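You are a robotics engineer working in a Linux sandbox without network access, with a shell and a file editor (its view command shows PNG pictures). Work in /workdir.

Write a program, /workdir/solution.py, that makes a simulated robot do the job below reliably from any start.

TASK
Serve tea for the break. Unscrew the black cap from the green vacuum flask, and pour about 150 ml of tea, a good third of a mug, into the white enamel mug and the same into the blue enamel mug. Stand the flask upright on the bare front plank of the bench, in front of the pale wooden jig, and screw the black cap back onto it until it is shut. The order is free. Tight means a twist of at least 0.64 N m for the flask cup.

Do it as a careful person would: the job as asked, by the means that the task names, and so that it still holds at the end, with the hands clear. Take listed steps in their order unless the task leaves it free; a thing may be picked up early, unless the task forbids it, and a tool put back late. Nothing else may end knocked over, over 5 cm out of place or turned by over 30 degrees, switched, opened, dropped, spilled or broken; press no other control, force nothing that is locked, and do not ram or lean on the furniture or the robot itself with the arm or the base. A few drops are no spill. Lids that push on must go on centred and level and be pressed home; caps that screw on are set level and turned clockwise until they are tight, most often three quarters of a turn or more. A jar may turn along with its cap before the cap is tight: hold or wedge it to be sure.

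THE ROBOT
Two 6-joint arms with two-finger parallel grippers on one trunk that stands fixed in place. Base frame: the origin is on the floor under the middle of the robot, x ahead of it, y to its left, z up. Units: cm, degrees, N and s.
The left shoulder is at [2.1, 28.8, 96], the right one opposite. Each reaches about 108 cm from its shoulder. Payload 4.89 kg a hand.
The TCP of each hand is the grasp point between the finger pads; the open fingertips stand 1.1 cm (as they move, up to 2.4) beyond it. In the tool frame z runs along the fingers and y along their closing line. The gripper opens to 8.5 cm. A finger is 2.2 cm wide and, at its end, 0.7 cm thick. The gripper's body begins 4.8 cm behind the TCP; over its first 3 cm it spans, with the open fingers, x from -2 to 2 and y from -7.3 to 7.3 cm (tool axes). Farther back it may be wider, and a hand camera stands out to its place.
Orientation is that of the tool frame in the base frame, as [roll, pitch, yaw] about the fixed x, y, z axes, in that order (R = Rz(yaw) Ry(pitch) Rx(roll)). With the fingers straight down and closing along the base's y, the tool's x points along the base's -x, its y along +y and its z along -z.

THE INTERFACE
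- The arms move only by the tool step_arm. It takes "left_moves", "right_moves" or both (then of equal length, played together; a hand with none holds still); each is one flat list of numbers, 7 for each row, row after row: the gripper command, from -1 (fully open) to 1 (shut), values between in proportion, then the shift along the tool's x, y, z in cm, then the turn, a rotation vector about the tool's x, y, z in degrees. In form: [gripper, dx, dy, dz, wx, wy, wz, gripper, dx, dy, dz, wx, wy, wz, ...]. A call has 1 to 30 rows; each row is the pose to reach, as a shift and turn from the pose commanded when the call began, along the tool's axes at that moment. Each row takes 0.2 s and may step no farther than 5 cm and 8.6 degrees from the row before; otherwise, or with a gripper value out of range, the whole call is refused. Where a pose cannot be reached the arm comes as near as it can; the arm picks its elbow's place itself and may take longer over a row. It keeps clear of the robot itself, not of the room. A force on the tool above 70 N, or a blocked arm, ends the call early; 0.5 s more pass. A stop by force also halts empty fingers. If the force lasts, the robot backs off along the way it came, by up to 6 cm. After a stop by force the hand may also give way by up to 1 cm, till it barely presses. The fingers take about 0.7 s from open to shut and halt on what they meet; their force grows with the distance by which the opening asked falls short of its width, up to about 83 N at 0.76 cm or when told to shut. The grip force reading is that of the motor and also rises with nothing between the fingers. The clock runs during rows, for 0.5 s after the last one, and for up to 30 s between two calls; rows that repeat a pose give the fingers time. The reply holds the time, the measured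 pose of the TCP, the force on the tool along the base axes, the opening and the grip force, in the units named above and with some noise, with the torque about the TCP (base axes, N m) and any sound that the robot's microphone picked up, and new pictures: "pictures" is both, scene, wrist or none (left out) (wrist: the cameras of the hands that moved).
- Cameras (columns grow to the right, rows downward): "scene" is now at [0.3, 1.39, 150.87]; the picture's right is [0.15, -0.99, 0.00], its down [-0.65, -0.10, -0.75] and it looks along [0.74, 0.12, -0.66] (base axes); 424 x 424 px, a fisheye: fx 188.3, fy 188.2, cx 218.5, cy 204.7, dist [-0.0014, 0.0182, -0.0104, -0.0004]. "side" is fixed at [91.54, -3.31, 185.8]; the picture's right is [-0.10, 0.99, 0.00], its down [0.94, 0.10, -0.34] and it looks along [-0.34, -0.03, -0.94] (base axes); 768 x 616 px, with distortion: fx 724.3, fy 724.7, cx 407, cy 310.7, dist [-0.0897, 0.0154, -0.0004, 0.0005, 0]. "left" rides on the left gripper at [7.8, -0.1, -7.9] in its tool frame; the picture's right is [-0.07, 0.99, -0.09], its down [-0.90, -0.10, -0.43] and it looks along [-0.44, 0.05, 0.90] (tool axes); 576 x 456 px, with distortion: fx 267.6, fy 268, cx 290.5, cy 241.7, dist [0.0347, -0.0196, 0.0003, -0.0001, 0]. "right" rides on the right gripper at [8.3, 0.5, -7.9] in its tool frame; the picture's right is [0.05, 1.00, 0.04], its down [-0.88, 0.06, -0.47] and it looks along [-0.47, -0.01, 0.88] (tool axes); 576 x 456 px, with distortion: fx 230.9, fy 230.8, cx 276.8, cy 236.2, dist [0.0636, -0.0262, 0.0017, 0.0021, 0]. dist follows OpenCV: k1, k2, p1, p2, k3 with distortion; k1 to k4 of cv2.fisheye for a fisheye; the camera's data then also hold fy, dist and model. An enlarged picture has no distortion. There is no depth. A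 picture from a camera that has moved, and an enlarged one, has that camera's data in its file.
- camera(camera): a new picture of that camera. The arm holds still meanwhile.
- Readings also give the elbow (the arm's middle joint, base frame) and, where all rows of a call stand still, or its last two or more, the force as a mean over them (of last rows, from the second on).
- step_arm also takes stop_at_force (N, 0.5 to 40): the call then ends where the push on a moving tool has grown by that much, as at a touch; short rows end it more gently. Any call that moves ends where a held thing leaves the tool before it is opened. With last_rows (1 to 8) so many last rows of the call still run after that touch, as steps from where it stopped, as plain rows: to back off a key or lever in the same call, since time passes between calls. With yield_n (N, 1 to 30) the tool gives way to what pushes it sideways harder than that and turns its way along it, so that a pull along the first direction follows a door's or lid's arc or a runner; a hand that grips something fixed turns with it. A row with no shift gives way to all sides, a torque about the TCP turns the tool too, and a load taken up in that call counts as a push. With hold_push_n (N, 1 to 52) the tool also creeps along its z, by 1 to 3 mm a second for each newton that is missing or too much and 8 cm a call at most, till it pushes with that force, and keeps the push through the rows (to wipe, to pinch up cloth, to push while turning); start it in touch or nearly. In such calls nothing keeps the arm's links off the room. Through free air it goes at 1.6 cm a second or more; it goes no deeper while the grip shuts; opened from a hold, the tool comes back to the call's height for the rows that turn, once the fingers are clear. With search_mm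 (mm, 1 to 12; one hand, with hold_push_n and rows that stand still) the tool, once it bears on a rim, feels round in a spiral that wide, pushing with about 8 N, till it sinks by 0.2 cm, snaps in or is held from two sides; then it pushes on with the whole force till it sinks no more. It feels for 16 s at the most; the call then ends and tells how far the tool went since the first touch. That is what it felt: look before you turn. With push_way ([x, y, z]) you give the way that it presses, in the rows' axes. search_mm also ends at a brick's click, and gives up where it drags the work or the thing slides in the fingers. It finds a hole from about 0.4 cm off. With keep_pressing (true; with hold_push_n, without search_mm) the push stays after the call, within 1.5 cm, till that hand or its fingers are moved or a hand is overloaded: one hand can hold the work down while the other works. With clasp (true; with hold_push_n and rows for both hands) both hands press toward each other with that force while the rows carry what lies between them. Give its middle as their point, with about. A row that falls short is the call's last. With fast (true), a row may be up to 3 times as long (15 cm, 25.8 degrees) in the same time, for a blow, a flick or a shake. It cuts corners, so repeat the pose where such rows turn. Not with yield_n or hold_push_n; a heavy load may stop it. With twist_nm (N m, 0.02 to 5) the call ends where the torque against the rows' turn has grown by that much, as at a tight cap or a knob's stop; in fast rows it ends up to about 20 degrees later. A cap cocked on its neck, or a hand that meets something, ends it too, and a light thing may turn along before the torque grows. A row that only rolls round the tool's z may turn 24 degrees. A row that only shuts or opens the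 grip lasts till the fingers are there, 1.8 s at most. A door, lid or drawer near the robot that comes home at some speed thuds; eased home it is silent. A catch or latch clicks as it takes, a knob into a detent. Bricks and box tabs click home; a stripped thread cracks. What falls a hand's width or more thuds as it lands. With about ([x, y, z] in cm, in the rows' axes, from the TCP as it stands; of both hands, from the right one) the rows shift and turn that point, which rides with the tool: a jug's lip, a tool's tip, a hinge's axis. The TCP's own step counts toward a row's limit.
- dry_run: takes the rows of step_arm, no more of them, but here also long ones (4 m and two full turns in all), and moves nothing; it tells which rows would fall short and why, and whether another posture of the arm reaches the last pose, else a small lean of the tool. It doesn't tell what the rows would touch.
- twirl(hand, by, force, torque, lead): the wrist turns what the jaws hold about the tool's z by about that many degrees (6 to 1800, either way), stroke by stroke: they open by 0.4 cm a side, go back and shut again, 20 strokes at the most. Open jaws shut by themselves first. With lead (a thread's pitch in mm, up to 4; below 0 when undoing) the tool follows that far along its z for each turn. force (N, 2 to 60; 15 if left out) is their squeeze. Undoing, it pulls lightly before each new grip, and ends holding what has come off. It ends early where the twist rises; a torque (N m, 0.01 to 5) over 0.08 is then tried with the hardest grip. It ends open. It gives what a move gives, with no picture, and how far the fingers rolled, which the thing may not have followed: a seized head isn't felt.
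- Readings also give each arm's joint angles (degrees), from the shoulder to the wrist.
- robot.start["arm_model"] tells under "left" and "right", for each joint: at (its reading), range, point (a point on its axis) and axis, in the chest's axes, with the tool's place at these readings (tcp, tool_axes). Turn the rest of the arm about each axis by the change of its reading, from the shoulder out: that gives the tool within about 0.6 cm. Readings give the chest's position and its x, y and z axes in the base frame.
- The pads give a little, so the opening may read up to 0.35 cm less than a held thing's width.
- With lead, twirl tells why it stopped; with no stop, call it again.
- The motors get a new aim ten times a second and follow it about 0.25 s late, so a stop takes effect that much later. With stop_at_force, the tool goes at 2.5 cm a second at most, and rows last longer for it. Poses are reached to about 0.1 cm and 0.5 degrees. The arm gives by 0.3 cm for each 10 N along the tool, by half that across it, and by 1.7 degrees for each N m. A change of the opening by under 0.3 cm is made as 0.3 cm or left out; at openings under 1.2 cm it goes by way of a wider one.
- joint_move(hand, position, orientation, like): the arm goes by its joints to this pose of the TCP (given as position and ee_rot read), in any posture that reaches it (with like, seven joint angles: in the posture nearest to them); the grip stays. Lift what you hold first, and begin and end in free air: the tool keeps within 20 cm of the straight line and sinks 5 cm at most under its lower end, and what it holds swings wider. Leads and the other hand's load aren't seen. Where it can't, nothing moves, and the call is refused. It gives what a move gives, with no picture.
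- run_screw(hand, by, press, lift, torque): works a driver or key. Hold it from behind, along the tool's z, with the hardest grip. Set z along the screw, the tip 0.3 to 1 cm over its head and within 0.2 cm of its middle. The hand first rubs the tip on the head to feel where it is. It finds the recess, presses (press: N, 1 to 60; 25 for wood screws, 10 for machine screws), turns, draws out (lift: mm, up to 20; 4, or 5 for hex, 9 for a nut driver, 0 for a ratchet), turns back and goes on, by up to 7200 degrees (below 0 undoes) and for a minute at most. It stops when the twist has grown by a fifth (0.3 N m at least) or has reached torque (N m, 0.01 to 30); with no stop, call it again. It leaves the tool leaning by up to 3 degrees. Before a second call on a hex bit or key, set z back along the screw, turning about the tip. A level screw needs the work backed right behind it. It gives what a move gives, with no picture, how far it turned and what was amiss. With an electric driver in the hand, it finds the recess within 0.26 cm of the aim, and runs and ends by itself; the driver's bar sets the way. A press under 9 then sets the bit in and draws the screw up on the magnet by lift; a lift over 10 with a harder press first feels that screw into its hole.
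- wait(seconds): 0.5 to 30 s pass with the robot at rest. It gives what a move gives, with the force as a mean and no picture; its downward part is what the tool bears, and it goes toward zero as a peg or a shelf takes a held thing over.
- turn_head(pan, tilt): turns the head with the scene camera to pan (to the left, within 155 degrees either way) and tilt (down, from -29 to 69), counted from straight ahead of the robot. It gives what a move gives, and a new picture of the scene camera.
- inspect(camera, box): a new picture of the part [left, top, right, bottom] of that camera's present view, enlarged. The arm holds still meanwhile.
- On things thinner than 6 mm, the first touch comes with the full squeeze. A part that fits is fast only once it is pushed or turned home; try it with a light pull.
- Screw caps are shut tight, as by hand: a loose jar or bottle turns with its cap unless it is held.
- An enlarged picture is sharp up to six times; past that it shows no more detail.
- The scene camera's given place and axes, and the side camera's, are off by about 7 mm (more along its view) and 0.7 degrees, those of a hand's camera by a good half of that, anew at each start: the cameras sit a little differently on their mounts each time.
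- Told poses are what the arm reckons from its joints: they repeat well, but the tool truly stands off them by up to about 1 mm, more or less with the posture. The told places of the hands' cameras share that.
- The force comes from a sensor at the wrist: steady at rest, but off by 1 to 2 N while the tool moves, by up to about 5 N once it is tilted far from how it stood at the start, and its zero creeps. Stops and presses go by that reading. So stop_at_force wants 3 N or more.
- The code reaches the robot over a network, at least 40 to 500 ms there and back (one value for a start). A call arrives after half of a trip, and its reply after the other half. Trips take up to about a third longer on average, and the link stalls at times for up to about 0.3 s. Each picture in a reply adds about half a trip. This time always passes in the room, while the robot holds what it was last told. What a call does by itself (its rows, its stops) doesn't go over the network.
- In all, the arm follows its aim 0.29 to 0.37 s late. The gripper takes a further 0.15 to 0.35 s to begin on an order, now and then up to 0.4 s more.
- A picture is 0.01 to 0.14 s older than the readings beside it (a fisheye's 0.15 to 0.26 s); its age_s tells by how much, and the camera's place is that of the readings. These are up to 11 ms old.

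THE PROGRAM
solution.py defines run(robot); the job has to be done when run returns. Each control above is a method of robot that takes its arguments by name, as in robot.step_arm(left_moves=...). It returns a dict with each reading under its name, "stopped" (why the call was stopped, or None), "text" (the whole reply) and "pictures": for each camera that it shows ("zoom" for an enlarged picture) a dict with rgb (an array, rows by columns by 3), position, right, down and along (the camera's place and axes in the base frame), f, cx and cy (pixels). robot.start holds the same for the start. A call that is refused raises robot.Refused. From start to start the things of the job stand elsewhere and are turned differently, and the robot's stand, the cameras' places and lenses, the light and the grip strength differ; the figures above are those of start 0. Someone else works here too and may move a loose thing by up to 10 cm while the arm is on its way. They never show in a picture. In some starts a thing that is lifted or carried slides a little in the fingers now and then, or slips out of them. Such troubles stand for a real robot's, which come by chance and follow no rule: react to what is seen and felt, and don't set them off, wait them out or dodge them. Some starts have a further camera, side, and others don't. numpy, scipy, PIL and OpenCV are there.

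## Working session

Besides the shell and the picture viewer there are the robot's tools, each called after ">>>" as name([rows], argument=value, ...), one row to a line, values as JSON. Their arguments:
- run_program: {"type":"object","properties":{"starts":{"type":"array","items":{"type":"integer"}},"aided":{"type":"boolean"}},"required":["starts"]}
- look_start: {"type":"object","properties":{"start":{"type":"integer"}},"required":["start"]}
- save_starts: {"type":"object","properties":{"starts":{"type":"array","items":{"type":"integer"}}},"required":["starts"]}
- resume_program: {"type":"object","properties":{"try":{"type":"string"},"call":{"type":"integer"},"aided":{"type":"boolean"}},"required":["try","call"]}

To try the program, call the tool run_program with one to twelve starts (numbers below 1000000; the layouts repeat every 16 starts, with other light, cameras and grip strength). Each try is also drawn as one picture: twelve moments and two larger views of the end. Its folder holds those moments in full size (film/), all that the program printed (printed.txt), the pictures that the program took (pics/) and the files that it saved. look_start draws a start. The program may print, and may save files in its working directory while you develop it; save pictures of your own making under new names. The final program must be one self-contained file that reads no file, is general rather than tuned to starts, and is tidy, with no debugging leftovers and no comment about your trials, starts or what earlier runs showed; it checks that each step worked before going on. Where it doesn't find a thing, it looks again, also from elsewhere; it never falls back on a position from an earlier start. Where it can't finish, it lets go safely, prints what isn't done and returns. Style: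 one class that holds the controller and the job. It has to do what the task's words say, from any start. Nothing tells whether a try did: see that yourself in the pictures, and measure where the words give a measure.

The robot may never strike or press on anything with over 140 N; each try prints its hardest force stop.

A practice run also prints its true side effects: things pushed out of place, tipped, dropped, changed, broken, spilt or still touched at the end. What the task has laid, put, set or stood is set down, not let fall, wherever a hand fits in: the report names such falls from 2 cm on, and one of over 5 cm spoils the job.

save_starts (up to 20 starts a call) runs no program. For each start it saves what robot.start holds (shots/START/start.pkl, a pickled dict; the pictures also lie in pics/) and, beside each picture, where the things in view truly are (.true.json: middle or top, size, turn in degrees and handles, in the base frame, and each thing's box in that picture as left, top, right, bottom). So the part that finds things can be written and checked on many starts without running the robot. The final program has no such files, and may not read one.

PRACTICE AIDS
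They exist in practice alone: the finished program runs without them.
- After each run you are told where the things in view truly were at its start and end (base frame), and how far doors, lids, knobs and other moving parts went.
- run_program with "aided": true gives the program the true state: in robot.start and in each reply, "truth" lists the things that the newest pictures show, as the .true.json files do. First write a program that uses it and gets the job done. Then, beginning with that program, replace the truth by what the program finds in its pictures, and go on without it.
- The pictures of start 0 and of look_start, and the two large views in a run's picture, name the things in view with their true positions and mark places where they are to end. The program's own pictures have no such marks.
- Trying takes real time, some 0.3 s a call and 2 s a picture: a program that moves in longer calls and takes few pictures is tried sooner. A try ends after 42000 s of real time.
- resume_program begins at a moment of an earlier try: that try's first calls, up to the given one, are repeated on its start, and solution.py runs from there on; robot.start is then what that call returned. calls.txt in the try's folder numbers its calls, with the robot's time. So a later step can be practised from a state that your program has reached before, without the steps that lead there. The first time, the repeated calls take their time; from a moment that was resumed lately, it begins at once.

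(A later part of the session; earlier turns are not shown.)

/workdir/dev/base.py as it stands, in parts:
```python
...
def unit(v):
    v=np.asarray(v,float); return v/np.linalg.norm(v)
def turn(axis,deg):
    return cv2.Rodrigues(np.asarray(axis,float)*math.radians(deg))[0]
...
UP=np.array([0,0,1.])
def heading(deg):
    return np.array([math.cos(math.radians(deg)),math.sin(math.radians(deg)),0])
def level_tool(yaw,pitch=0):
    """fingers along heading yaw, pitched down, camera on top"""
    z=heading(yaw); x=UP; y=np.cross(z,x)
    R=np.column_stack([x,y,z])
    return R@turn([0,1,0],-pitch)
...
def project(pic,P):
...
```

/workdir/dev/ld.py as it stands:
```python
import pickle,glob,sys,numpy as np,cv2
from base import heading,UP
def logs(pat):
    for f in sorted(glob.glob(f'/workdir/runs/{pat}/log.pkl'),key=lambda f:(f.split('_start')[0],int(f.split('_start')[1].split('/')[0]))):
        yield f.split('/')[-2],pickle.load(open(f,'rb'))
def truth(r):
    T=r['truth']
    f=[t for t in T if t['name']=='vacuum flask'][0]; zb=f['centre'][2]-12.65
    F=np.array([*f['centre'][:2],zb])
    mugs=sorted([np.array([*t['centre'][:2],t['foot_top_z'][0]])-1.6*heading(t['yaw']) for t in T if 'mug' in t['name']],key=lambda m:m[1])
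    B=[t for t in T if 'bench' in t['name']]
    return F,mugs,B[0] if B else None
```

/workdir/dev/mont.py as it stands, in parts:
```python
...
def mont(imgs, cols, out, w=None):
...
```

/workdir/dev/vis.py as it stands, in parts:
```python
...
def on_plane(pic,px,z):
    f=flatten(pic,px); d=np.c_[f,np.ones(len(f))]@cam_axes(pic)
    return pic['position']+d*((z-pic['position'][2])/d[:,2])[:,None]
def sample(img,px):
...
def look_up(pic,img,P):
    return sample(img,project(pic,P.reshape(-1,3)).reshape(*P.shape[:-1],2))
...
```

View /workdir/dev/m1.png

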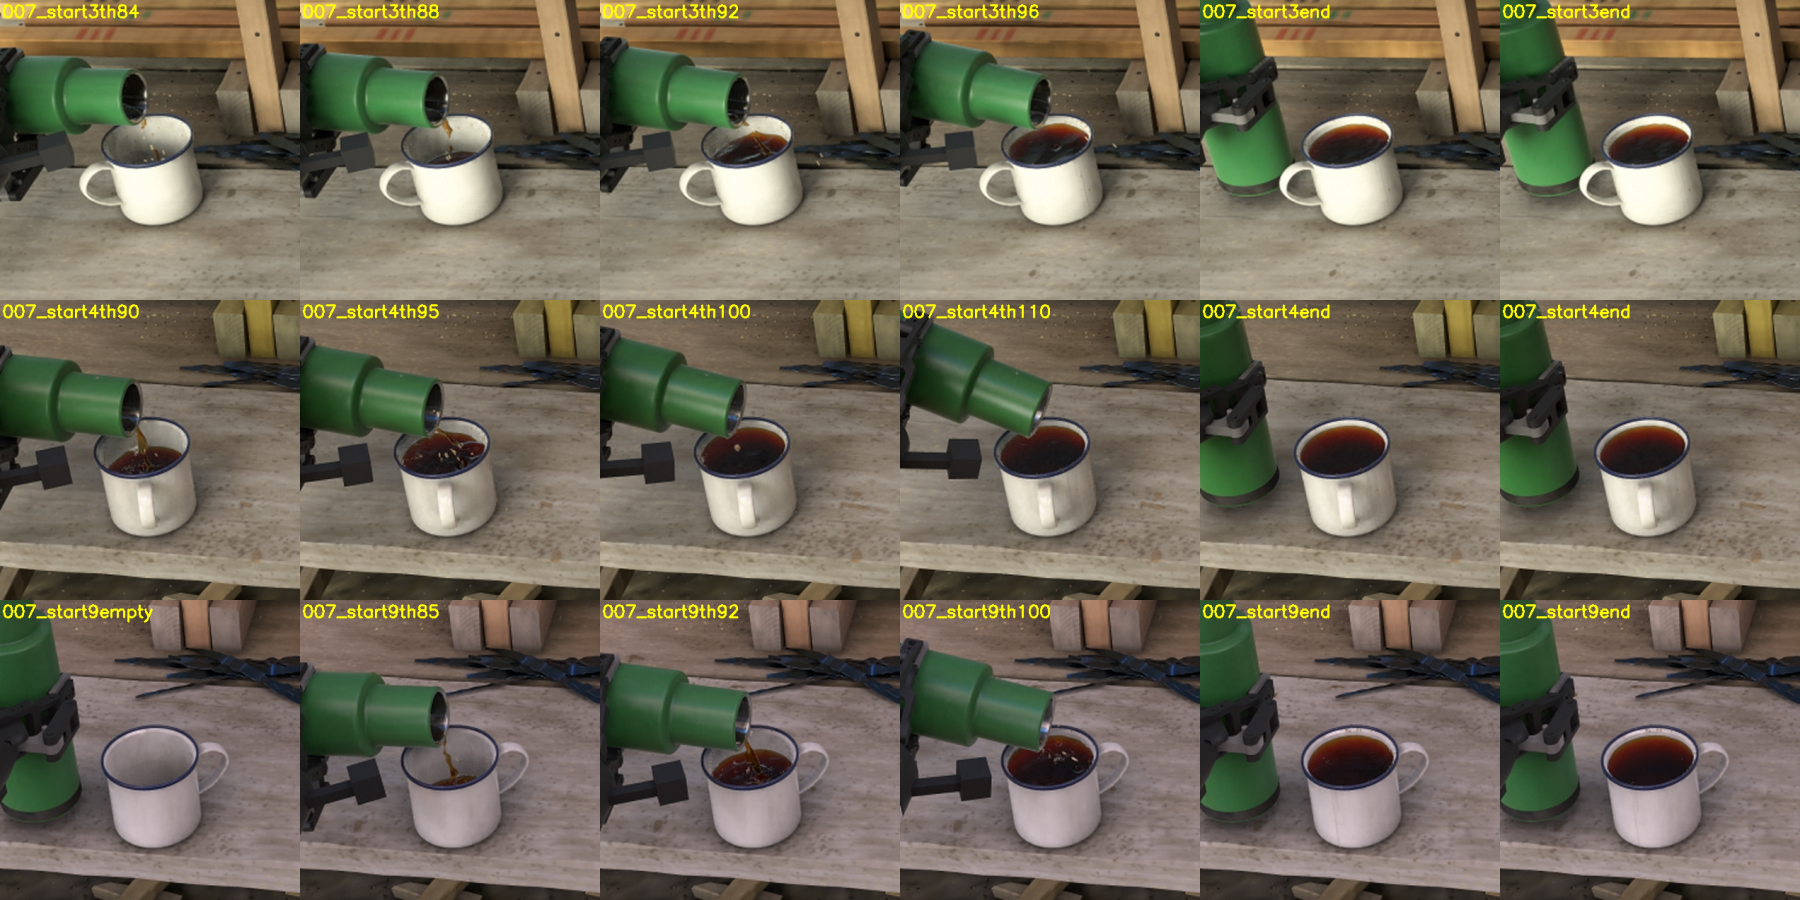

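```bash
cd /workdir/dev && cat > vis2.py <<'E'
from vis import *
def circle(n): 
    a=np.linspace(0,2*np.pi,n,endpoint=False); return np.c_[np.cos(a),np.sin(a),0*a]
def shade(pic): return np.log(pic['rgb'][...,:2].mean(2,dtype=np.float32)+12)
def rim_candidates(pic,centre,half,step=0.15):
    x,y=np.mgrid[-half-5:half+5:step,-half-5:half+5:step]
    P=centre+np.stack([x,y,0*x],-1)
    top=look_up(pic,shade(pic),P)
    m=int(5/step); n=len(top)-2*m
    cut=lambda v:top[m+round(v[0]/step):,m+round(v[1]/step):][:n,:n]
    score=0
    for d in circle(40):
        ring=np.minimum(cut(d*4.07),cut(d*4.22))
        score=score+np.clip((cut(d*3.7)-ring)/0.4,-0.3,1)*0.6+np.clip((cut(d*4.6)-ring)/0.3,-0.3,1)*0.4
    score/=40
    peaks=np.argwhere((score==ndimage.maximum_filter(score,int(8/step)))&(score>0.2))
    return sorted([(score[i,j],P[i+m,j+m]) for i,j in peaks],key=lambda c:-c[0])
def fit_rim(pic,centre,free=False):
    img=shade(pic); D=circle(90); rs=np.arange(3.3,5.01,0.05)
    prof=look_up(pic,img,centre+D[:,None]*rs[:,None])
    prof=ndimage.gaussian_filter(prof,(0.7,1.2),mode=('wrap','nearest'))
    ridge=np.minimum(prof[:,:-12],prof[:,12:])-prof[:,6:-6]
    ok=ridge.max(1)>0.15
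    pts=(D*rs[6:-6][ridge.argmax(1)][:,None])[ok,:2]
    s=least_squares(lambda x:np.linalg.norm(pts-x[:2],axis=1)-x[2],[0,0,4.15],loss='cauchy',f_scale=0.05)
    return centre+[*s.x[:2],0],s.x[2],(np.abs(s.fun)<0.1).sum()/90
def front_edge(pic,ref):
    img=shade(pic); best=(0,)
    n,t=np.mgrid[-34:-3:0.25,-45:45:1.]
    for yaw in np.arange(-20,20.1,0.5):
        top=look_up(pic,img,ref+n[...,None]*heading(yaw)+t[...,None]*heading(yaw+90))
        jump=np.clip(top[4:]-top[:-4],0,1).mean(1)
        best=max(best,(jump.max(),yaw,n[2+jump.argmax(),0]))
    return best
def tea_depth(pic,rim,radius,show=False):
    away=math.degrees(math.atan2(*(rim-pic['position'])[1::-1]))
    D=np.array([heading(away+a) for a in range(-40,41,2)]); ds=np.arange(0.4,7.4,0.05)
    wall=look_up(pic,pic['rgb'].astype(np.float32),rim+(D[:,None]*3.95-ds[:,None]*UP)*radius/4.15)
    blue=ndimage.gaussian_filter(wall[...,2],1)
    drop=(blue[:,:-6]-blue[:,6:])/(blue[:,:-6]+20)
    d=ds[3:-3][drop.argmax(1)]
    return np.median(d),np.percentile(d,75)-np.percentile(d,25),np.median(drop.max(1)),wall
E
cat > t5.py <<'E'
from ld import *; from vis2 import *; from mont import mont
import time
np.set_printoptions(precision=2,suppress=True,linewidth=200)
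for n,L in logs('008*'):
    F,M,B=truth(L[0][4])
    pic=[x for x in L if x[2]=='wide'][0][4]['pictures']['zoom']
    t=time.time();e=front_edge(pic,F); nn=heading(B['yaw']+90)
    print(n,'edge',round(e[0],2),e[1]-B['yaw']-90,round(e[2]+(F-B['top'])@nn,1),round(time.time()-t,2))
    t=time.time();c=rim_candidates(pic,np.array([85,0,F[2]+8]),62)
    c=[k for k in c if abs((k[1]-B['top'])@nn)<16]
    print('   wide',[(round(float(s),2),min([(p-m)[:2] for m in M],key=np.linalg.norm)) for s,p in c[:4]],round(time.time()-t,2))
    for x,m in zip([x for x in L if x[2]=='mug'],M):
        pic=x[4]['pictures']['zoom'];c=rim_candidates(pic,m+UP*8,8); f=fit_rim(pic,c[0][1])
        print('   zoom',[round(float(s),2) for s,p in c[:3]],(f[0]-m)[:2],round(f[1],2),round(f[2],2))
    H=[x for x in L if x[1]=='joint_move'][0][3]['hand']
    for tag in ('far','mid','near','grip'):
      for x in [x for x in L if x[2]==tag]:
        pic=x[4]['pictures'][H]
        for m in M:
            u,v=project(pic,m+UP*8)[0]
            if 0<u<576 and 0<v<456 and unit(m-pic['position'])@pic['along']>0.5:
                c=rim_candidates(pic,m+UP*8,8); f=fit_rim(pic,c[0][1]) if c else (m,0,0)
                print('     ',tag,int(u),int(v),[round(float(s),2) for s,p in c[:3]],(f[0]-m)[:2],round(f[1],2),round(f[2],2))
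ims=[]
for n,L in logs('007_start[349]'):
    F,M,B=truth(L[0][4])
    for x in [x for x in L if x[1]=='inspect']:
        pic=x[4]['pictures']['zoom']; m=min(M,key=lambda m:np.linalg.norm(project(pic,m+UP*8)[0]-212))
        c=rim_candidates(pic,m+UP*8,5); f=fit_rim(pic,c[0][1]); d=tea_depth(pic,f[0],f[1])
        print(n,x[2],round(float(c[0][0]),2),(f[0]-m)[:2],round(f[1],2),round(f[2],2),np.array(d[:3]))
E
python3 t5.py | sed 's/array//g'
```

```text
008_start0 edge 0.89 0.5 -16.6 0.05
   wide [(0.39, ([-0.13,  0.32])), (0.38, ([-0.18,  0.15])), (0.3, ([14.57, 20.72])), (0.27, ([10.02,  3.45]))] 0.23
   zoom [0.79, 0.34, 0.33] [-0.41  0.27] 4.36 0.96
   zoom [0.82, 0.55, 0.34] [-0.47  0.43] 4.33 0.98
      far 402 286 [0.7, 0.26, 0.25] [-0.11 -0.1 ] 4.35 0.74
      far 113 263 [0.77, 0.36, 0.24] [-0.18 -0.32] 4.35 0.84
      mid 133 241 [0.86, 0.28, 0.26] [-0.11 -0.43] 4.34 0.91
      near 67 281 [0.89, 0.33, 0.29] [-0.08 -0.47] 4.31 0.92
008_start1 edge 0.87 0.5 -17.0 0.04
   wide [(0.76, ([-1.3 , -0.16])), (0.72, ([-0.78,  0.21])), (0.43, ([12.27, -0.54])), (0.42, ([12.27, -6.84]))] 0.12
   zoom [0.96, 0.46, 0.39] [-0.98  0.07] 4.3 0.92
   zoom [0.97, 0.38, 0.27] [-1.52 -0.35] 4.25 0.94
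      far 487 262 [0.71, 0.36, 0.36] [-0.72  0.16] 4.45 0.71
      far 244 242 [0.77, 0.29, 0.27] [-1.02  0.02] 4.32 0.63
      mid 418 204 [0.73, 0.37, 0.29] [-0.78  0.58] 4.43 0.53
      mid 136 235 [0.88, 0.34, 0.28] [-1.27  0.11] 4.27 0.78
      near 453 224 [0.8, 0.39, 0.36] [-0.69  0.49] 4.39 0.66
      near 67 274 [0.84, 0.37, 0.36] [-1.15  0.05] 4.26 0.71
      grip 513 281 [0.69, 0.38, 0.34] [-0.67  0.34] 4.38 0.79
008_start2 edge 0.79 -0.5 -18.3 0.04
   wide [(0.48, ([-2.36,  1.73])), (0.43, ([-1.85,  1.15])), (0.35, ([ 2.74, 18.53])), (0.35, ([-1.61, 18.08]))] 0.12
   zoom [0.82, 0.38, 0.37] [-2.61  1.65] 4.26 0.68
   zoom [0.87, 0.33, 0.31] [-2.4   1.03] 4.28 0.76
      far 458 229 [0.66, 0.38, 0.27] [-1.03  0.62] 4.24 0.42
      far 254 224 [0.57, 0.28, 0.28] [-0.32 -0.34] 4.42 0.47
      mid 401 196 [0.7, 0.28, 0.22] [-0.93  0.71] 4.27 0.39
      mid 161 226 [0.72, 0.34, 0.31] [-0.47 -0.24] 4.39 0.79
      near 437 205 [0.76, 0.31, 0.27] [-0.75  0.85] 4.3 0.5
      near 128 248 [0.77, 0.34, 0.33] [-0.55 -0.15] 4.35 0.79
      grip 494 237 [0.76, 0.3, 0.28] [-0.45  0.75] 4.33 0.52
      grip 72 316 [0.74, 0.37, 0.32] [-0.54 -0.15] 4.34 0.67
      grip 29 337 [0.55, 0.36, 0.35] [-0.39 -0.28] 4.36 0.42
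008_start5 edge 0.82 -0.5 -15.9 0.04
   wide [(0.49, ([0.51, 0.1 ])), (0.42, ([ 0.41, -0.25])), (0.3, ([  9.51, -17.  ])), (0.29, ([-6.84, -1.7 ]))] 0.13
   zoom [0.74, 0.35, 0.27] [ 0.21 -0.16] 4.39 0.97
   zoom [0.86, 0.56, 0.39] [ 0.33 -0.01] 4.32 0.94
      far 294 279 [0.92, 0.33, 0.31] [-0.11 -0.09] 4.27 0.82
      mid 393 311 [0.87, 0.35, 0.3] [-0.06  0.19] 4.16 0.77
      near 485 429 [0.36, 0.31, 0.31] [ 7.43 -2.56] 3.97 0.17
008_start6 edge 0.84 -1.0 -17.6 0.04
   wide [(0.46, ([-1.63,  1.93])), (0.42, ([-0.3 ,  1.61])), (0.34, ([14.25,  2.06])), (0.31, ([ 0.32, 16.78]))] 0.15
   zoom [0.79, 0.36, 0.36] [-1.87  1.85] 4.29 0.62
   zoom [0.83, 0.39, 0.31] [-0.93  1.49] 4.33 0.93
      far 363 209 [0.46, 0.23, 0.2] [0.24 0.16] 4.81 0.16
      far 127 216 [0.44, 0.21] [ 0.51 -0.06] 4.42 0.1
      mid 501 253 [0.64, 0.36, 0.28] [-0.67  0.32] 4.27 0.43
      mid 148 194 [0.52, 0.21] [-0.07 -0.2 ] 4.32 0.28
      near 103 210 [0.65, 0.25] [0.19 0.06] 4.37 0.58
      grip 34 255 [0.63, 0.29, 0.26] [0.12 0.02] 4.38 0.66
      grip 380 370 [0.32, 0.29, 0.26] [ 6.84 -6.03] 4.23 0.1
008_start7 edge 0.78 -1.5 -15.4 0.04
   wide [(0.38, ([0.34, 0.33])), (0.28, ([3.02, 1.02])), (0.26, ([-3.26, -7.92])), (0.25, ([ -4.91, -15.87]))] 0.15
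   zoom [0.66, 0.4, 0.29] [-0.    0.27] 4.43 0.47
   zoom [0.56, 0.53, 0.3] [2.6  1.32] 4.42 0.68
      far 480 216 [0.52, 0.27] [ 0.82 -0.93] 4.51 0.26
      far 141 240 [0.77, 0.32] [ 0.19 -0.51] 4.37 0.83
      mid 459 195 [0.55, 0.28] [ 0.38 -0.99] 4.45 0.38
      near 507 210 [0.53, 0.3, 0.24] [ 0.24 -0.94] 4.45 0.39
      grip 152 286 [0.61, 0.37, 0.26] [-0.12 -0.39] 4.35 0.43
008_start8 edge 0.88 0.0 -14.7 0.04
   wide [(0.55, ([1.99, 0.1 ])), (0.51, ([ 1.52, -0.85])), (0.39, ([10.54,  2.5 ])), (0.38, ([13.82,  6.05]))] 0.13
   zoom [0.72, 0.31, 0.3] [ 1.35 -0.61] 4.44 0.88
   zoom [0.61, 0.48, 0.33] [ 1.84 -0.06] 4.38 0.59
      far 421 274 [0.95, 0.31, 0.28] [-0.49  0.82] 4.29 0.79
      far 103 211 [0.71, 0.23, 0.22] [-0.02 -0.47] 4.36 0.63
      mid 129 195 [0.82, 0.29, 0.24] [-0.11 -0.55] 4.28 0.66
      near 85 205 [0.9, 0.27, 0.23] [ 0.   -0.55] 4.26 0.72
      grip 16 239 [0.68, 0.29, 0.28] [ 0.19 -0.36] 4.32 0.51
      grip 458 354 [0.51, 0.35, 0.3] [-0.11  0.8 ] 4.18 0.27
008_start10 edge 0.68 0.5 -14.4 0.05
   wide [(0.37, ([2.5, 1.2])), (0.34, ([ 2.84, -0.3 ])), (0.34, ([-5.6 , -1.05])), (0.27, ([15.4, -5.4]))] 0.18
   zoom [0.57, 0.31, 0.29] [2.19 0.24] 4.42 0.57
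   zoom [0.62, 0.56, 0.23] [-6.07 -1.45] 3.95 0.46
      far 469 271 [0.69, 0.28, 0.27] [ 0.22 -0.19] 4.41 0.68
      far 271 283 [0.6, 0.32, 0.28] [ 0.35 -0.19] 4.38 0.61
      mid 418 241 [0.77, 0.32, 0.31] [ 0.01 -0.21] 4.38 0.61
      mid 159 315 [0.69, 0.34, 0.28] [ 0.1  -0.28] 4.29 0.63
      near 464 274 [0.8, 0.34, 0.32] [ 0.02 -0.29] 4.31 0.74
      near 68 409 [0.48, 0.41, 0.33] [ 0.04 -0.38] 4.24 0.42
      grip 562 379 [0.41, 0.37, 0.35] [ 0.17 -0.42] 4.18 0.22
008_start11 edge 0.8 -0.5 -16.3 0.05
   wide [(0.65, ([0.4 , 0.31])), (0.59, ([0.02, 0.18])), (0.37, ([4.  , 7.66])), (0.36, ([13.37,  3.18]))] 0.13
   zoom [0.89, 0.4, 0.36] [-0.13  0.43] 4.34 0.84
   zoom [0.84, 0.4, 0.39] [-0.26 -0.  ] 4.27 0.63
      far 372 278 [0.66, 0.36, 0.24] [-0.15  0.09] 4.4 0.77
      far 112 234 [0.7, 0.3, 0.28] [-0.42  0.01] 4.33 0.59
      mid 130 216 [0.74, 0.29, 0.26] [-0.37 -0.03] 4.36 0.73
      near 80 232 [0.81, 0.3, 0.29] [-0.36 -0.02] 4.37 0.9
008_start12 edge 0.8 1.5 -17.3 0.04
   wide [(0.5, ([-1.62, -0.36])), (0.49, ([-0.43,  0.76])), (0.33, ([13.22,  3.16])), (0.33, ([ 18.47, -16.34]))] 0.15
   zoom [0.94, 0.36, 0.23] [-0.6   0.53] 4.27 0.86
   zoom [0.89, 0.3, 0.28] [-2.02 -0.51] 4.21 0.9
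      far 224 271 [0.74, 0.32, 0.29] [-0.79  0.03] 4.28 0.49
      mid 470 205 [0.95, 0.23] [-1.55  2.74] 4.17 0.73
      mid 111 260 [0.77, 0.36, 0.29] [-0.81 -0.2 ] 4.32 0.57
      near 518 216 [0.98, 0.3, 0.29] [-1.15  2.69] 4.11 0.76
      near 44 297 [0.71, 0.36, 0.33] [-0.77 -0.14] 4.32 0.7
008_start13 edge 0.81 -0.5 -16.4 0.05
   wide [(0.54, ([ 0.31, -2.01])), (0.42, ([-0.01, -1.16])), (0.32, ([ 5.24, 24.64])), (0.31, ([  6.46, -12.66]))] 0.13
   zoom [0.65, 0.33, 0.32] [-0.2  -1.75] 4.38 0.74
   zoom [0.88, 0.56, 0.29] [-0.12 -2.25] 4.27 0.84
      far 119 254 [0.74, 0.28, 0.21] [-0.07 -0.42] 4.34 0.82
      mid 518 183 [0.76, 0.3, 0.2] [-0.36  0.13] 4.31 0.54
      grip 468 261 [0.66, 0.28, 0.21] [-0.25  0.17] 4.39 0.6
008_start17 edge 0.85 0.5 -15.8 0.04
   wide [(0.54, ([0.42, 0.96])), (0.51, ([0.2 , 0.89])), (0.35, ([13.77, -0.09])), (0.34, ([13.47, -4.59]))] 0.16
   zoom [0.87, 0.36, 0.27] [0.21 0.7 ] 4.33 0.94
   zoom [0.85, 0.6, 0.32] [0.02 0.69] 4.32 0.8
      far 434 267 [0.67, 0.26, 0.23] [0.51 0.55] 4.41 0.34
      far 202 254 [0.6, 0.29, 0.22] [ 0.16 -0.25] 4.35 0.26
      mid 366 214 [0.66, 0.27, 0.24] [0.14 0.75] 4.35 0.28
      mid 84 250 [0.81, 0.32, 0.29] [-0.38 -0.73] 4.23 0.68
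      near 400 232 [0.81, 0.31, 0.3] [0.27 0.64] 4.24 0.47
      grip 461 286 [0.97, 0.29, 0.28] [0.58 0.45] 4.2 0.82
007_start3 empty 0.46 [2.16 1.3 ] 4.42 0.34 [4.05 0.5  0.13]
007_start3 th80 0.51 [2.02 1.23] 4.48 0.41 [3.1  0.85 0.14]
007_start3 th84 0.48 [2.16 1.31] 4.38 0.47 [4.   1.15 0.16]
007_start3 th88 0.57 [2.16 1.3 ] 4.39 0.43 [4.4  0.05 0.4 ]
007_start3 th92 0.59 [2.4  1.49] 4.2 0.34 [2.5  2.95 0.6 ]
007_start3 th96 0.5 [2.12 1.28] 4.4 0.39 [1.15 0.15 0.53]
007_start3 end 0.56 [2.24 1.53] 4.18 0.32 [1.15 0.1  0.67]
007_start3 end 0.51 [2.26 1.47] 4.23 0.27 [1.1  0.1  0.66]
007_start4 empty 0.54 [1.33 1.2 ] 4.42 0.87 [6.1  1.25 0.17]
007_start4 th78 0.55 [1.32 1.18] 4.4 0.76 [6.1  1.5  0.16]
007_start4 th82 0.52 [1.27 1.15] 4.39 0.63 [6.05 2.7  0.16]
007_start4 th86 0.54 [1.35 1.17] 4.38 0.64 [5.3  0.3  0.42]
007_start4 th90 0.55 [1.23 1.15] 4.42 0.66 [3.1  0.2  0.54]
007_start4 th95 0.55 [1.35 1.19] 4.38 0.56 [1.5  0.1  0.53]
007_start4 th100 0.52 [1.32 1.17] 4.38 0.58 [0.95 0.35 0.58]
007_start4 th110 0.55 [1.35 1.18] 4.37 0.53 [0.8  0.4  0.55]
007_start4 end 0.66 [1.34 1.2 ] 4.4 0.69 [0.75 0.   0.71]
007_start4 end 0.67 [1.35 1.21] 4.39 0.67 [0.75 0.   0.71]
007_start9 empty 0.99 [-0.64  0.16] 4.3 1.0 [6.75 1.35 0.21]
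007_start9 th85 0.77 [-0.65  0.14] 4.29 0.81 [5.75 0.3  0.45]
007_start9 th92 0.59 [-0.69  0.14] 4.3 0.71 [2.65 0.15 0.61]
007_start9 th100 0.51 [-0.67  0.15] 4.29 0.66 [1.7  1.55 0.57]
007_start9 end 0.69 [-0.67  0.15] 4.33 0.88 [0.9  0.05 0.69]
007_start9 end 0.67 [-0.64  0.16] 4.31 0.83 [0.95 0.   0.68]
```

```bash
cd /workdir/dev && cat > t6.py <<'E'
from ld import *; from vis2 import *; from mont import mont
ims=[]
def view(pic,c,txt):
    x,y=np.mgrid[6.5:-6.5:-0.05,6.5:-6.5:-0.05]
    im=look_up(pic,pic['rgb'],c+np.stack([x,y,0*x],-1))[:,:,::-1].copy()
    for a in range(0,360,45):
        for r,col in ((4.0,(0,255,0)),(4.5,(0,0,255))):
            cv2.circle(im,(int(130+r*20*math.cos(math.radians(a))),int(130+r*20*math.sin(math.radians(a)))),1,col,-1)
    cv2.putText(im,txt,(3,14),0,0.45,(0,255,255),1); ims.append(im)
for n,L in logs('008*'):
    F,M,B=truth(L[0][4])
    if n.endswith('t12'): print([ (x[0],truth(x[4])[1]) for x in L[:14] if x[2] in ('mid','near')],M)
    if n[9:] not in ('0','1','7','10','12','6','8'): continue
    for x,m in zip([x for x in L if x[2]=='mug'],M):
        pic=x[4]['pictures']['zoom'];c=rim_candidates(pic,m+UP*8,4); view(pic,c[0][1],n)
    H=[x for x in L if x[1]=='joint_move'][0][3]['hand']
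    pic=[x for x in L if x[2]=='mid'][0][4]['pictures'][H]
    for m in M:
        c=rim_candidates(pic,m+UP*8,4); view(pic,c[0][1] if c else m+UP*8,n+H)
mont(ims,8,'m1.png')
E
python3 t6.py
```

```text
[(9, [array([ 76.62939651, -16.30529439,  76.5       ]), array([81.87338872, 37.90627132, 76.5       ])]), (10, [array([ 76.62939651, -16.30529439,  76.5       ]), array([81.87338872, 37.90627132, 76.5       ])])] [array([ 76.62939651, -16.30529439,  76.5       ]), array([81.87338872, 37.90627132, 76.5       ])]
```

View /workdir/dev/m1.png

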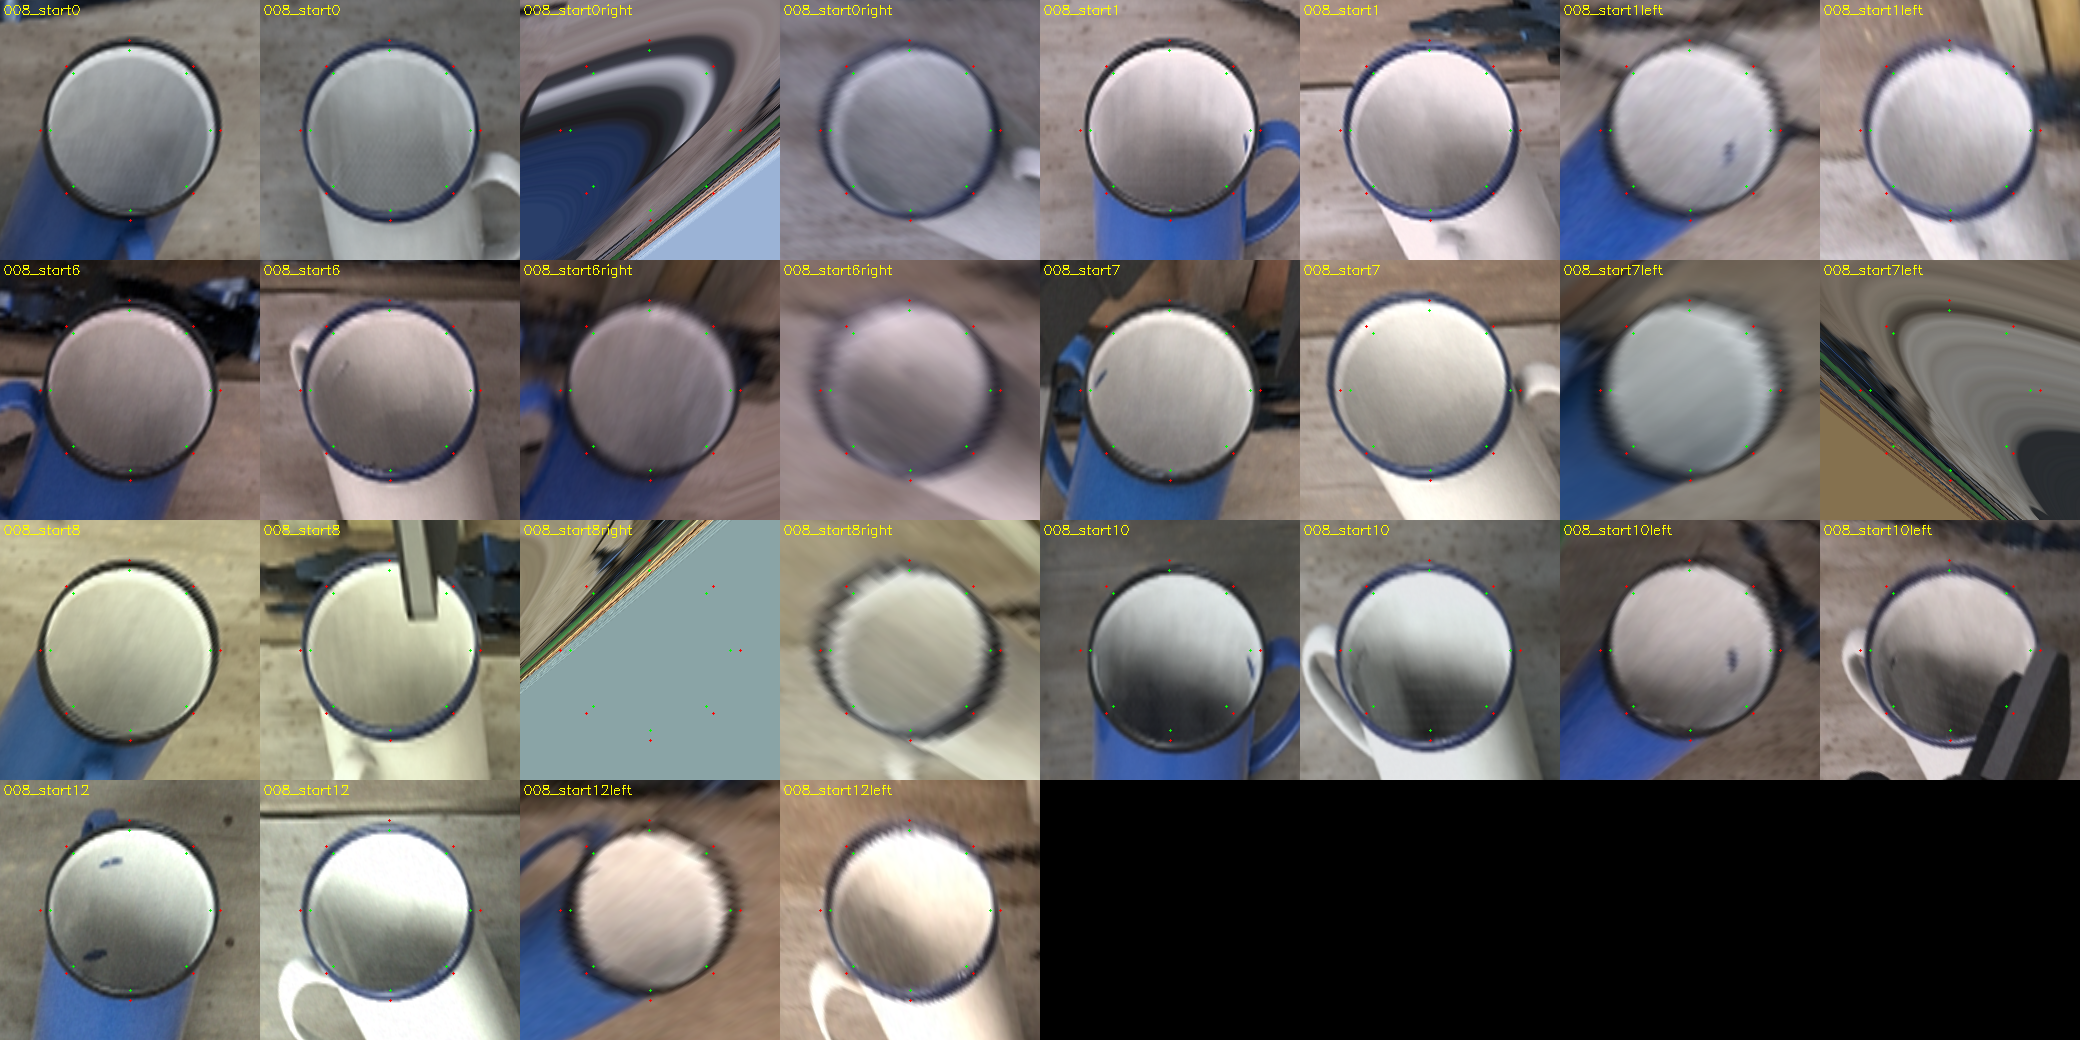

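```bash
cd /workdir/dev && cat e2.py; python3 - <<'E'
from ld import *
for n,L in logs('003*'):
    for x in L[:70]:
        r=x[4]
        if 'left_position' in r: print(x[0],x[1],x[2],r['clock'],r['left_position'],r['left_ee_rot'],r.get('left_mean force'))
E
```

```text
def run(robot):
    L=Lab(robot); L.grip={'left':1,'right':1}
    try:
        F=np.array([73.4,1.6,77.1]); H,C='left','right'
        L.move(C,L.cmd[C][0]+UP*7,v=1)
        sc=L.call('camera',camera='scene')['pictures']['scene']
        L.call('inspect',camera='scene',box=boxat(sc,F+UP*25,25))
        L.call('camera',camera=H)
        L.move(C,F+[8,0,34],down_tool(180),w=8,pictures='wrist')
        pic=L.last['pictures'][C]
        L.call('inspect',camera=C,box=boxat(pic,F+UP*25,70))
        L.move(C,F+[-5,-35,36],down_tool(180),w=8)
        L.call('inspect',camera='scene',box=boxat(sc,F+UP*22,20))
        def w(t,tag):
            r=L.call('wait',seconds=t); print(tag,r['clock'],r[H+'_mean force'],r[C+'_mean force'],r[H+'_position'],r[H+'_ft_torque'])
        w(2,'stand')
        L.move(H,L.cmd[H][0]+UP*2,v=0.5)
        for i in range(12): w(1,'lift')
        for i in range(10): w(5,'lift5')
        for i in range(8): w(0.5,'lift.5')
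    finally:
        L.save()
1 step_arm  57.3 [73.52, 1.52, 89.63] [179.2, -85.2, -24.4] None
5 step_arm  62.4 [73.51, 1.52, 89.62] [179.3, -85.2, -24.4] None
7 step_arm  64.3 [73.51, 1.52, 89.63] [179.2, -85.2, -24.4] None
9 wait  67.7 [73.51, 1.52, 89.62] [179.3, -85.2, -24.4] [0.95, 1.58, -0.75]
10 step_arm  69.5 [73.59, 1.57, 91.57] [179.2, -85.1, -24.4] None
11 wait  71.4 [73.59, 1.57, 91.58] [179.2, -85.1, -24.4] [2.34, 1.37, -7.75]
12 wait  73.3 [73.59, 1.57, 91.58] [179.2, -85.1, -24.4] [2.34, 1.38, -7.78]
13 wait  75.1 [73.59, 1.57, 91.58] [179.2, -85.1, -24.4] [2.35, 1.38, -7.74]
14 wait  77.0 [73.59, 1.57, 91.58] [179.2, -85.1, -24.4] [2.34, 1.41, -7.77]
15 wait  78.8 [73.59, 1.57, 91.58] [179.2, -85.1, -24.4] [2.36, 1.42, -7.78]
16 wait  80.7 [73.59, 1.57, 91.58] [179.2, -85.1, -24.4] [2.33, 1.39, -7.78]
17 wait  82.5 [73.59, 1.57, 91.58] [179.2, -85.1, -24.4] [2.36, 1.39, -7.78]
18 wait  84.4 [73.59, 1.57, 91.58] [179.2, -85.1, -24.4] [2.33, 1.38, -7.78]
19 wait  86.3 [73.59, 1.57, 91.58] [179.2, -85.1, -24.4] [2.32, 1.39, -7.77]
20 wait  88.1 [73.59, 1.57, 91.58] [179.2, -85.1, -24.4] [2.33, 1.38, -7.79]
21 wait  90.0 [73.59, 1.56, 91.58] [179.2, -85.1, -24.4] [2.34, 1.36, -7.8]
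22 wait  91.8 [73.59, 1.57, 91.58] [179.2, -85.1, -24.4] [2.35, 1.39, -7.8]
23 wait  97.7 [73.59, 1.56, 91.58] [179.2, -85.1, -24.4] [2.38, 1.37, -7.83]
24 wait  103.6 [73.59, 1.57, 91.58] [179.2, -85.1, -24.4] [2.4, 1.38, -7.8]
25 wait  109.4 [73.59, 1.56, 91.58] [179.2, -85.1, -24.4] [2.41, 1.39, -7.79]
26 wait  115.3 [73.59, 1.57, 91.58] [179.2, -85.1, -24.4] [2.39, 1.37, -7.82]
27 wait  121.1 [73.59, 1.56, 91.58] [179.2, -85.1, -24.4] [2.38, 1.42, -7.84]
28 wait  127.0 [73.59, 1.57, 91.58] [179.2, -85.1, -24.4] [2.38, 1.38, -7.88]
29 wait  132.8 [73.59, 1.57, 91.58] [179.2, -85.1, -24.4] [2.38, 1.39, -7.89]
30 wait  138.7 [73.59, 1.57, 91.58] [179.2, -85.1, -24.4] [2.38, 1.39, -7.91]
31 wait  144.6 [73.59, 1.57, 91.58] [179.2, -85.1, -24.4] [2.35, 1.39, -7.91]
32 wait  150.4 [73.59, 1.57, 91.58] [179.2, -85.1, -24.4] [2.31, 1.37, -7.92]
33 wait  151.8 [73.59, 1.57, 91.58] [179.2, -85.1, -24.4] [2.31, 1.4, -7.93]
34 wait  153.1 [73.59, 1.57, 91.58] [179.2, -85.1, -24.4] [2.34, 1.39, -7.94]
35 wait  154.5 [73.59, 1.57, 91.58] [179.2, -85.1, -24.4] [2.35, 1.4, -7.94]
36 wait  155.9 [73.59, 1.57, 91.58] [179.2, -85.1, -24.4] [2.33, 1.41, -7.92]
37 wait  157.2 [73.59, 1.57, 91.58] [179.2, -85.1, -24.4] [2.34, 1.39, -7.91]
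38 wait  158.6 [73.59, 1.56, 91.58] [179.2, -85.1, -24.4] [2.34, 1.39, -7.94]
39 wait  159.9 [73.59, 1.57, 91.58] [179.2, -85.1, -24.4] [2.34, 1.35, -7.95]
40 wait  161.3 [73.59, 1.57, 91.58] [179.2, -85.1, -24.4] [2.31, 1.39, -7.94]
```

```bash
cd /workdir/dev && python3 - <<'E'
from ld import *
for n,L in logs('008_start0'):
    for x in L:
        r=x[4]
        if x[1] in('twirl',) or x[2]=='down': print(x[0],x[1],r['text'],'\n')
import pickle
s=pickle.load(open('/workdir/shots/0/start.pkl','rb'))
print(s['arm_model']['left'])
E
```

```text
31 step_arm clock: 55.6
left_position: [48.01, 35.0, 124.97]
left_ee_rot: [180.0, 0.0, -180.0]
left_force: [0.6, 0.3, -0.3]
left_ft_torque: [-0.02, 0.07, 0.03]
left_opening: 8.53
left_finger_force: 0.3
left_joint angles: [-8.9, -9.7, 0.0, 83.0, 73.3, 90.0, -8.9]
left_elbow: [-0.92, 40.19, 137.88]
right_position: [74.18, 32.37, 90.7]
right_ee_rot: [179.7, -85.0, 20.3]
right_force: [-2.5, -0.5, -3.1]
right_ft_torque: [-0.07, -0.05, -0.1]
right_opening: 7.24
right_finger_force: 75.4
right_joint angles: [45.8, 75.3, 0.0, 20.5, 0.3, -115.7, 2.4]
right_elbow: [34.11, -12.02, 106.81]
right joints allow a turn about the tool's z of: [170.0, -170.0]
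chest position: [-0.01, -0.02, 95.99]
chest axes: [[1.0, 0.0, -0.0001], [0.0, 1.0, 0.0], [0.0001, 0.0, 1.0]]
head pan, tilt: [-0.1, 36.0]
stopped in row 4 (right hand): the force on the tool changed by as much as was asked; the commanded pose now lies on the row's line, as far along as the tool got 

38 twirl clock: 112.1
left_position: [73.72, 34.38, 105.18]
left_ee_rot: [-179.8, 0.0, -19.9]
left_force: [0.2, -0.2, -0.8]
left_ft_torque: [0.05, 0.03, -0.01]
left_opening: 6.77
left_finger_force: 79.8
left_joint angles: [-4.8, 25.0, 0.0, 72.6, 97.6, 90.2, 155.2]
left_elbow: [23.91, 42.79, 134.5]
right_position: [73.61, 34.37, 90.77]
right_ee_rot: [-158.7, -84.7, -1.1]
right_force: [-1.0, -1.2, -0.5]
right_ft_torque: [-0.08, 0.04, -0.11]
right_opening: 7.27
right_finger_force: 79.5
right_joint angles: [47.1, 84.6, 0.0, 1.2, -9.7, -116.7, 4.4]
right_elbow: [34.31, -10.51, 100.01]
chest position: [-0.02, -0.02, 95.99]
chest axes: [[1.0, 0.0, 0.0], [0.0, 1.0, 0.0], [0.0, 0.0, 1.0]]
head pan, tilt: [-0.1, 36.0]
fingers rolled: -520.0
strokes: 4
stopped: it has come off its thread and is still held 

{'at': [16.32, -5.14, 0.0, 79.12, 74.01, 89.98, 16.32], 'range': [[-170.0, 170.0], [-95.0, 112.0], [0.0, 0.0], [2.0, 164.0], [-66.0, 273.0], [-170.0, 170.0], [-175.0, 175.0]], 'point': [[6.0, 42.0, 0.0], [2.12, 28.76, 0.0], [2.12, 28.76, 0.0], [2.15, 42.4, 42.33], [38.31, 31.81, 53.14], [34.75, 19.62, 53.14], [44.35, 16.81, 43.15]], 'axis': [[0.0, 0.0, -1.0], [0.2809, 0.9597, 0.0], [0.0, 0.0, 0.0], [0.2809, 0.9597, 0.0], [-0.2809, -0.9597, 0.0], [0.9597, -0.2809, 0.0003], [-0.0002, 0.0004, 1.0]], 'slides': [False, False, False, False, False, False, False], 'tcp': [44.35, 16.8, 28.94], 'tool_axes': [[-1.0, 0.0, -0.0002], [0.0, 1.0, -0.0004], [0.0002, -0.0004, -1.0]]}
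```

```bash
cd /workdir/dev && cat > t7.py <<'E'
from ld import *; from vis2 import *; from mont import mont
np.set_printoptions(precision=2,suppress=True,linewidth=200)
import pickle
C=[]
for f in sorted(glob.glob('/workdir/shots/*/start.pkl')):
    s=pickle.load(open(f,'rb'))
    for h in ('left','right'):
        pic=s['pictures'][h];R=Rot.from_euler('xyz',s[h+'_ee_rot'],degrees=True).as_matrix()
        C.append([*(R.T@(pic['position']-np.array(s[h+'_position']))),*(R.T@pic['along']),(R.T@pic['right'])[0],pic['f'],pic['cx'],pic['cy'],*pic['rgb'].shape[:2]])
C=np.array(C);print(C.min(0),C.mean(0),C.max(0),sep='\n')
ims=[]
for n,L in logs('008*'):
    H=[x for x in L if x[1]=='joint_move'][0][3]['hand']
    r=[x for x in L if x[2]=='grip'][0][4]; pic=r['pictures'][H]
    p=np.array(r[H+'_position']);R=Rot.from_euler('xyz',r[H+'_ee_rot'],degrees=True).as_matrix()
    im=pic['rgb'][:,:,::-1].copy()
    for (th,dist,spin),col in (((0,24,30),(0,255,255)),((28,18,30),(0,0,255)),((40,22,30),(255,0,0))):
      for side in (1,-1):
        d=heading(0); T=turn(np.cross(UP,d),th); foot=-d*dist+UP*(1.5+3.8*math.sin(math.radians(th)))
        Rt=T@level_tool(-side*(90-spin),5); pt=foot+T@UP*13
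        cam=pt+Rt@[8,0,-8]; aw=math.degrees(math.atan2(-cam[1],-cam[0]))
        P=np.vstack([circle(40)*4.3+UP*8,[heading(aw+a)*4+UP*3.3 for a in range(-30,31,10)]])
        for u,v in project(pic,(P-pt)@Rt@R.T+p): cv2.circle(im,(int(u),int(v)),1,col,-1)
    ims.append(im)
mont(ims,4,'m1.png',480)
E
python3 t7.py
```

```text
[  7.55  -0.63  -8.43  -0.5   -0.07   0.86  -0.09 198.   270.7  216.6  456.   576.  ]
[  8.02  -0.06  -8.04  -0.43  -0.     0.9    0.01 237.24 286.99 230.3  456.   576.  ]
[  8.63   0.59  -7.68  -0.36   0.06   0.93   0.11 287.4  301.2  241.7  456.   576.  ]
```

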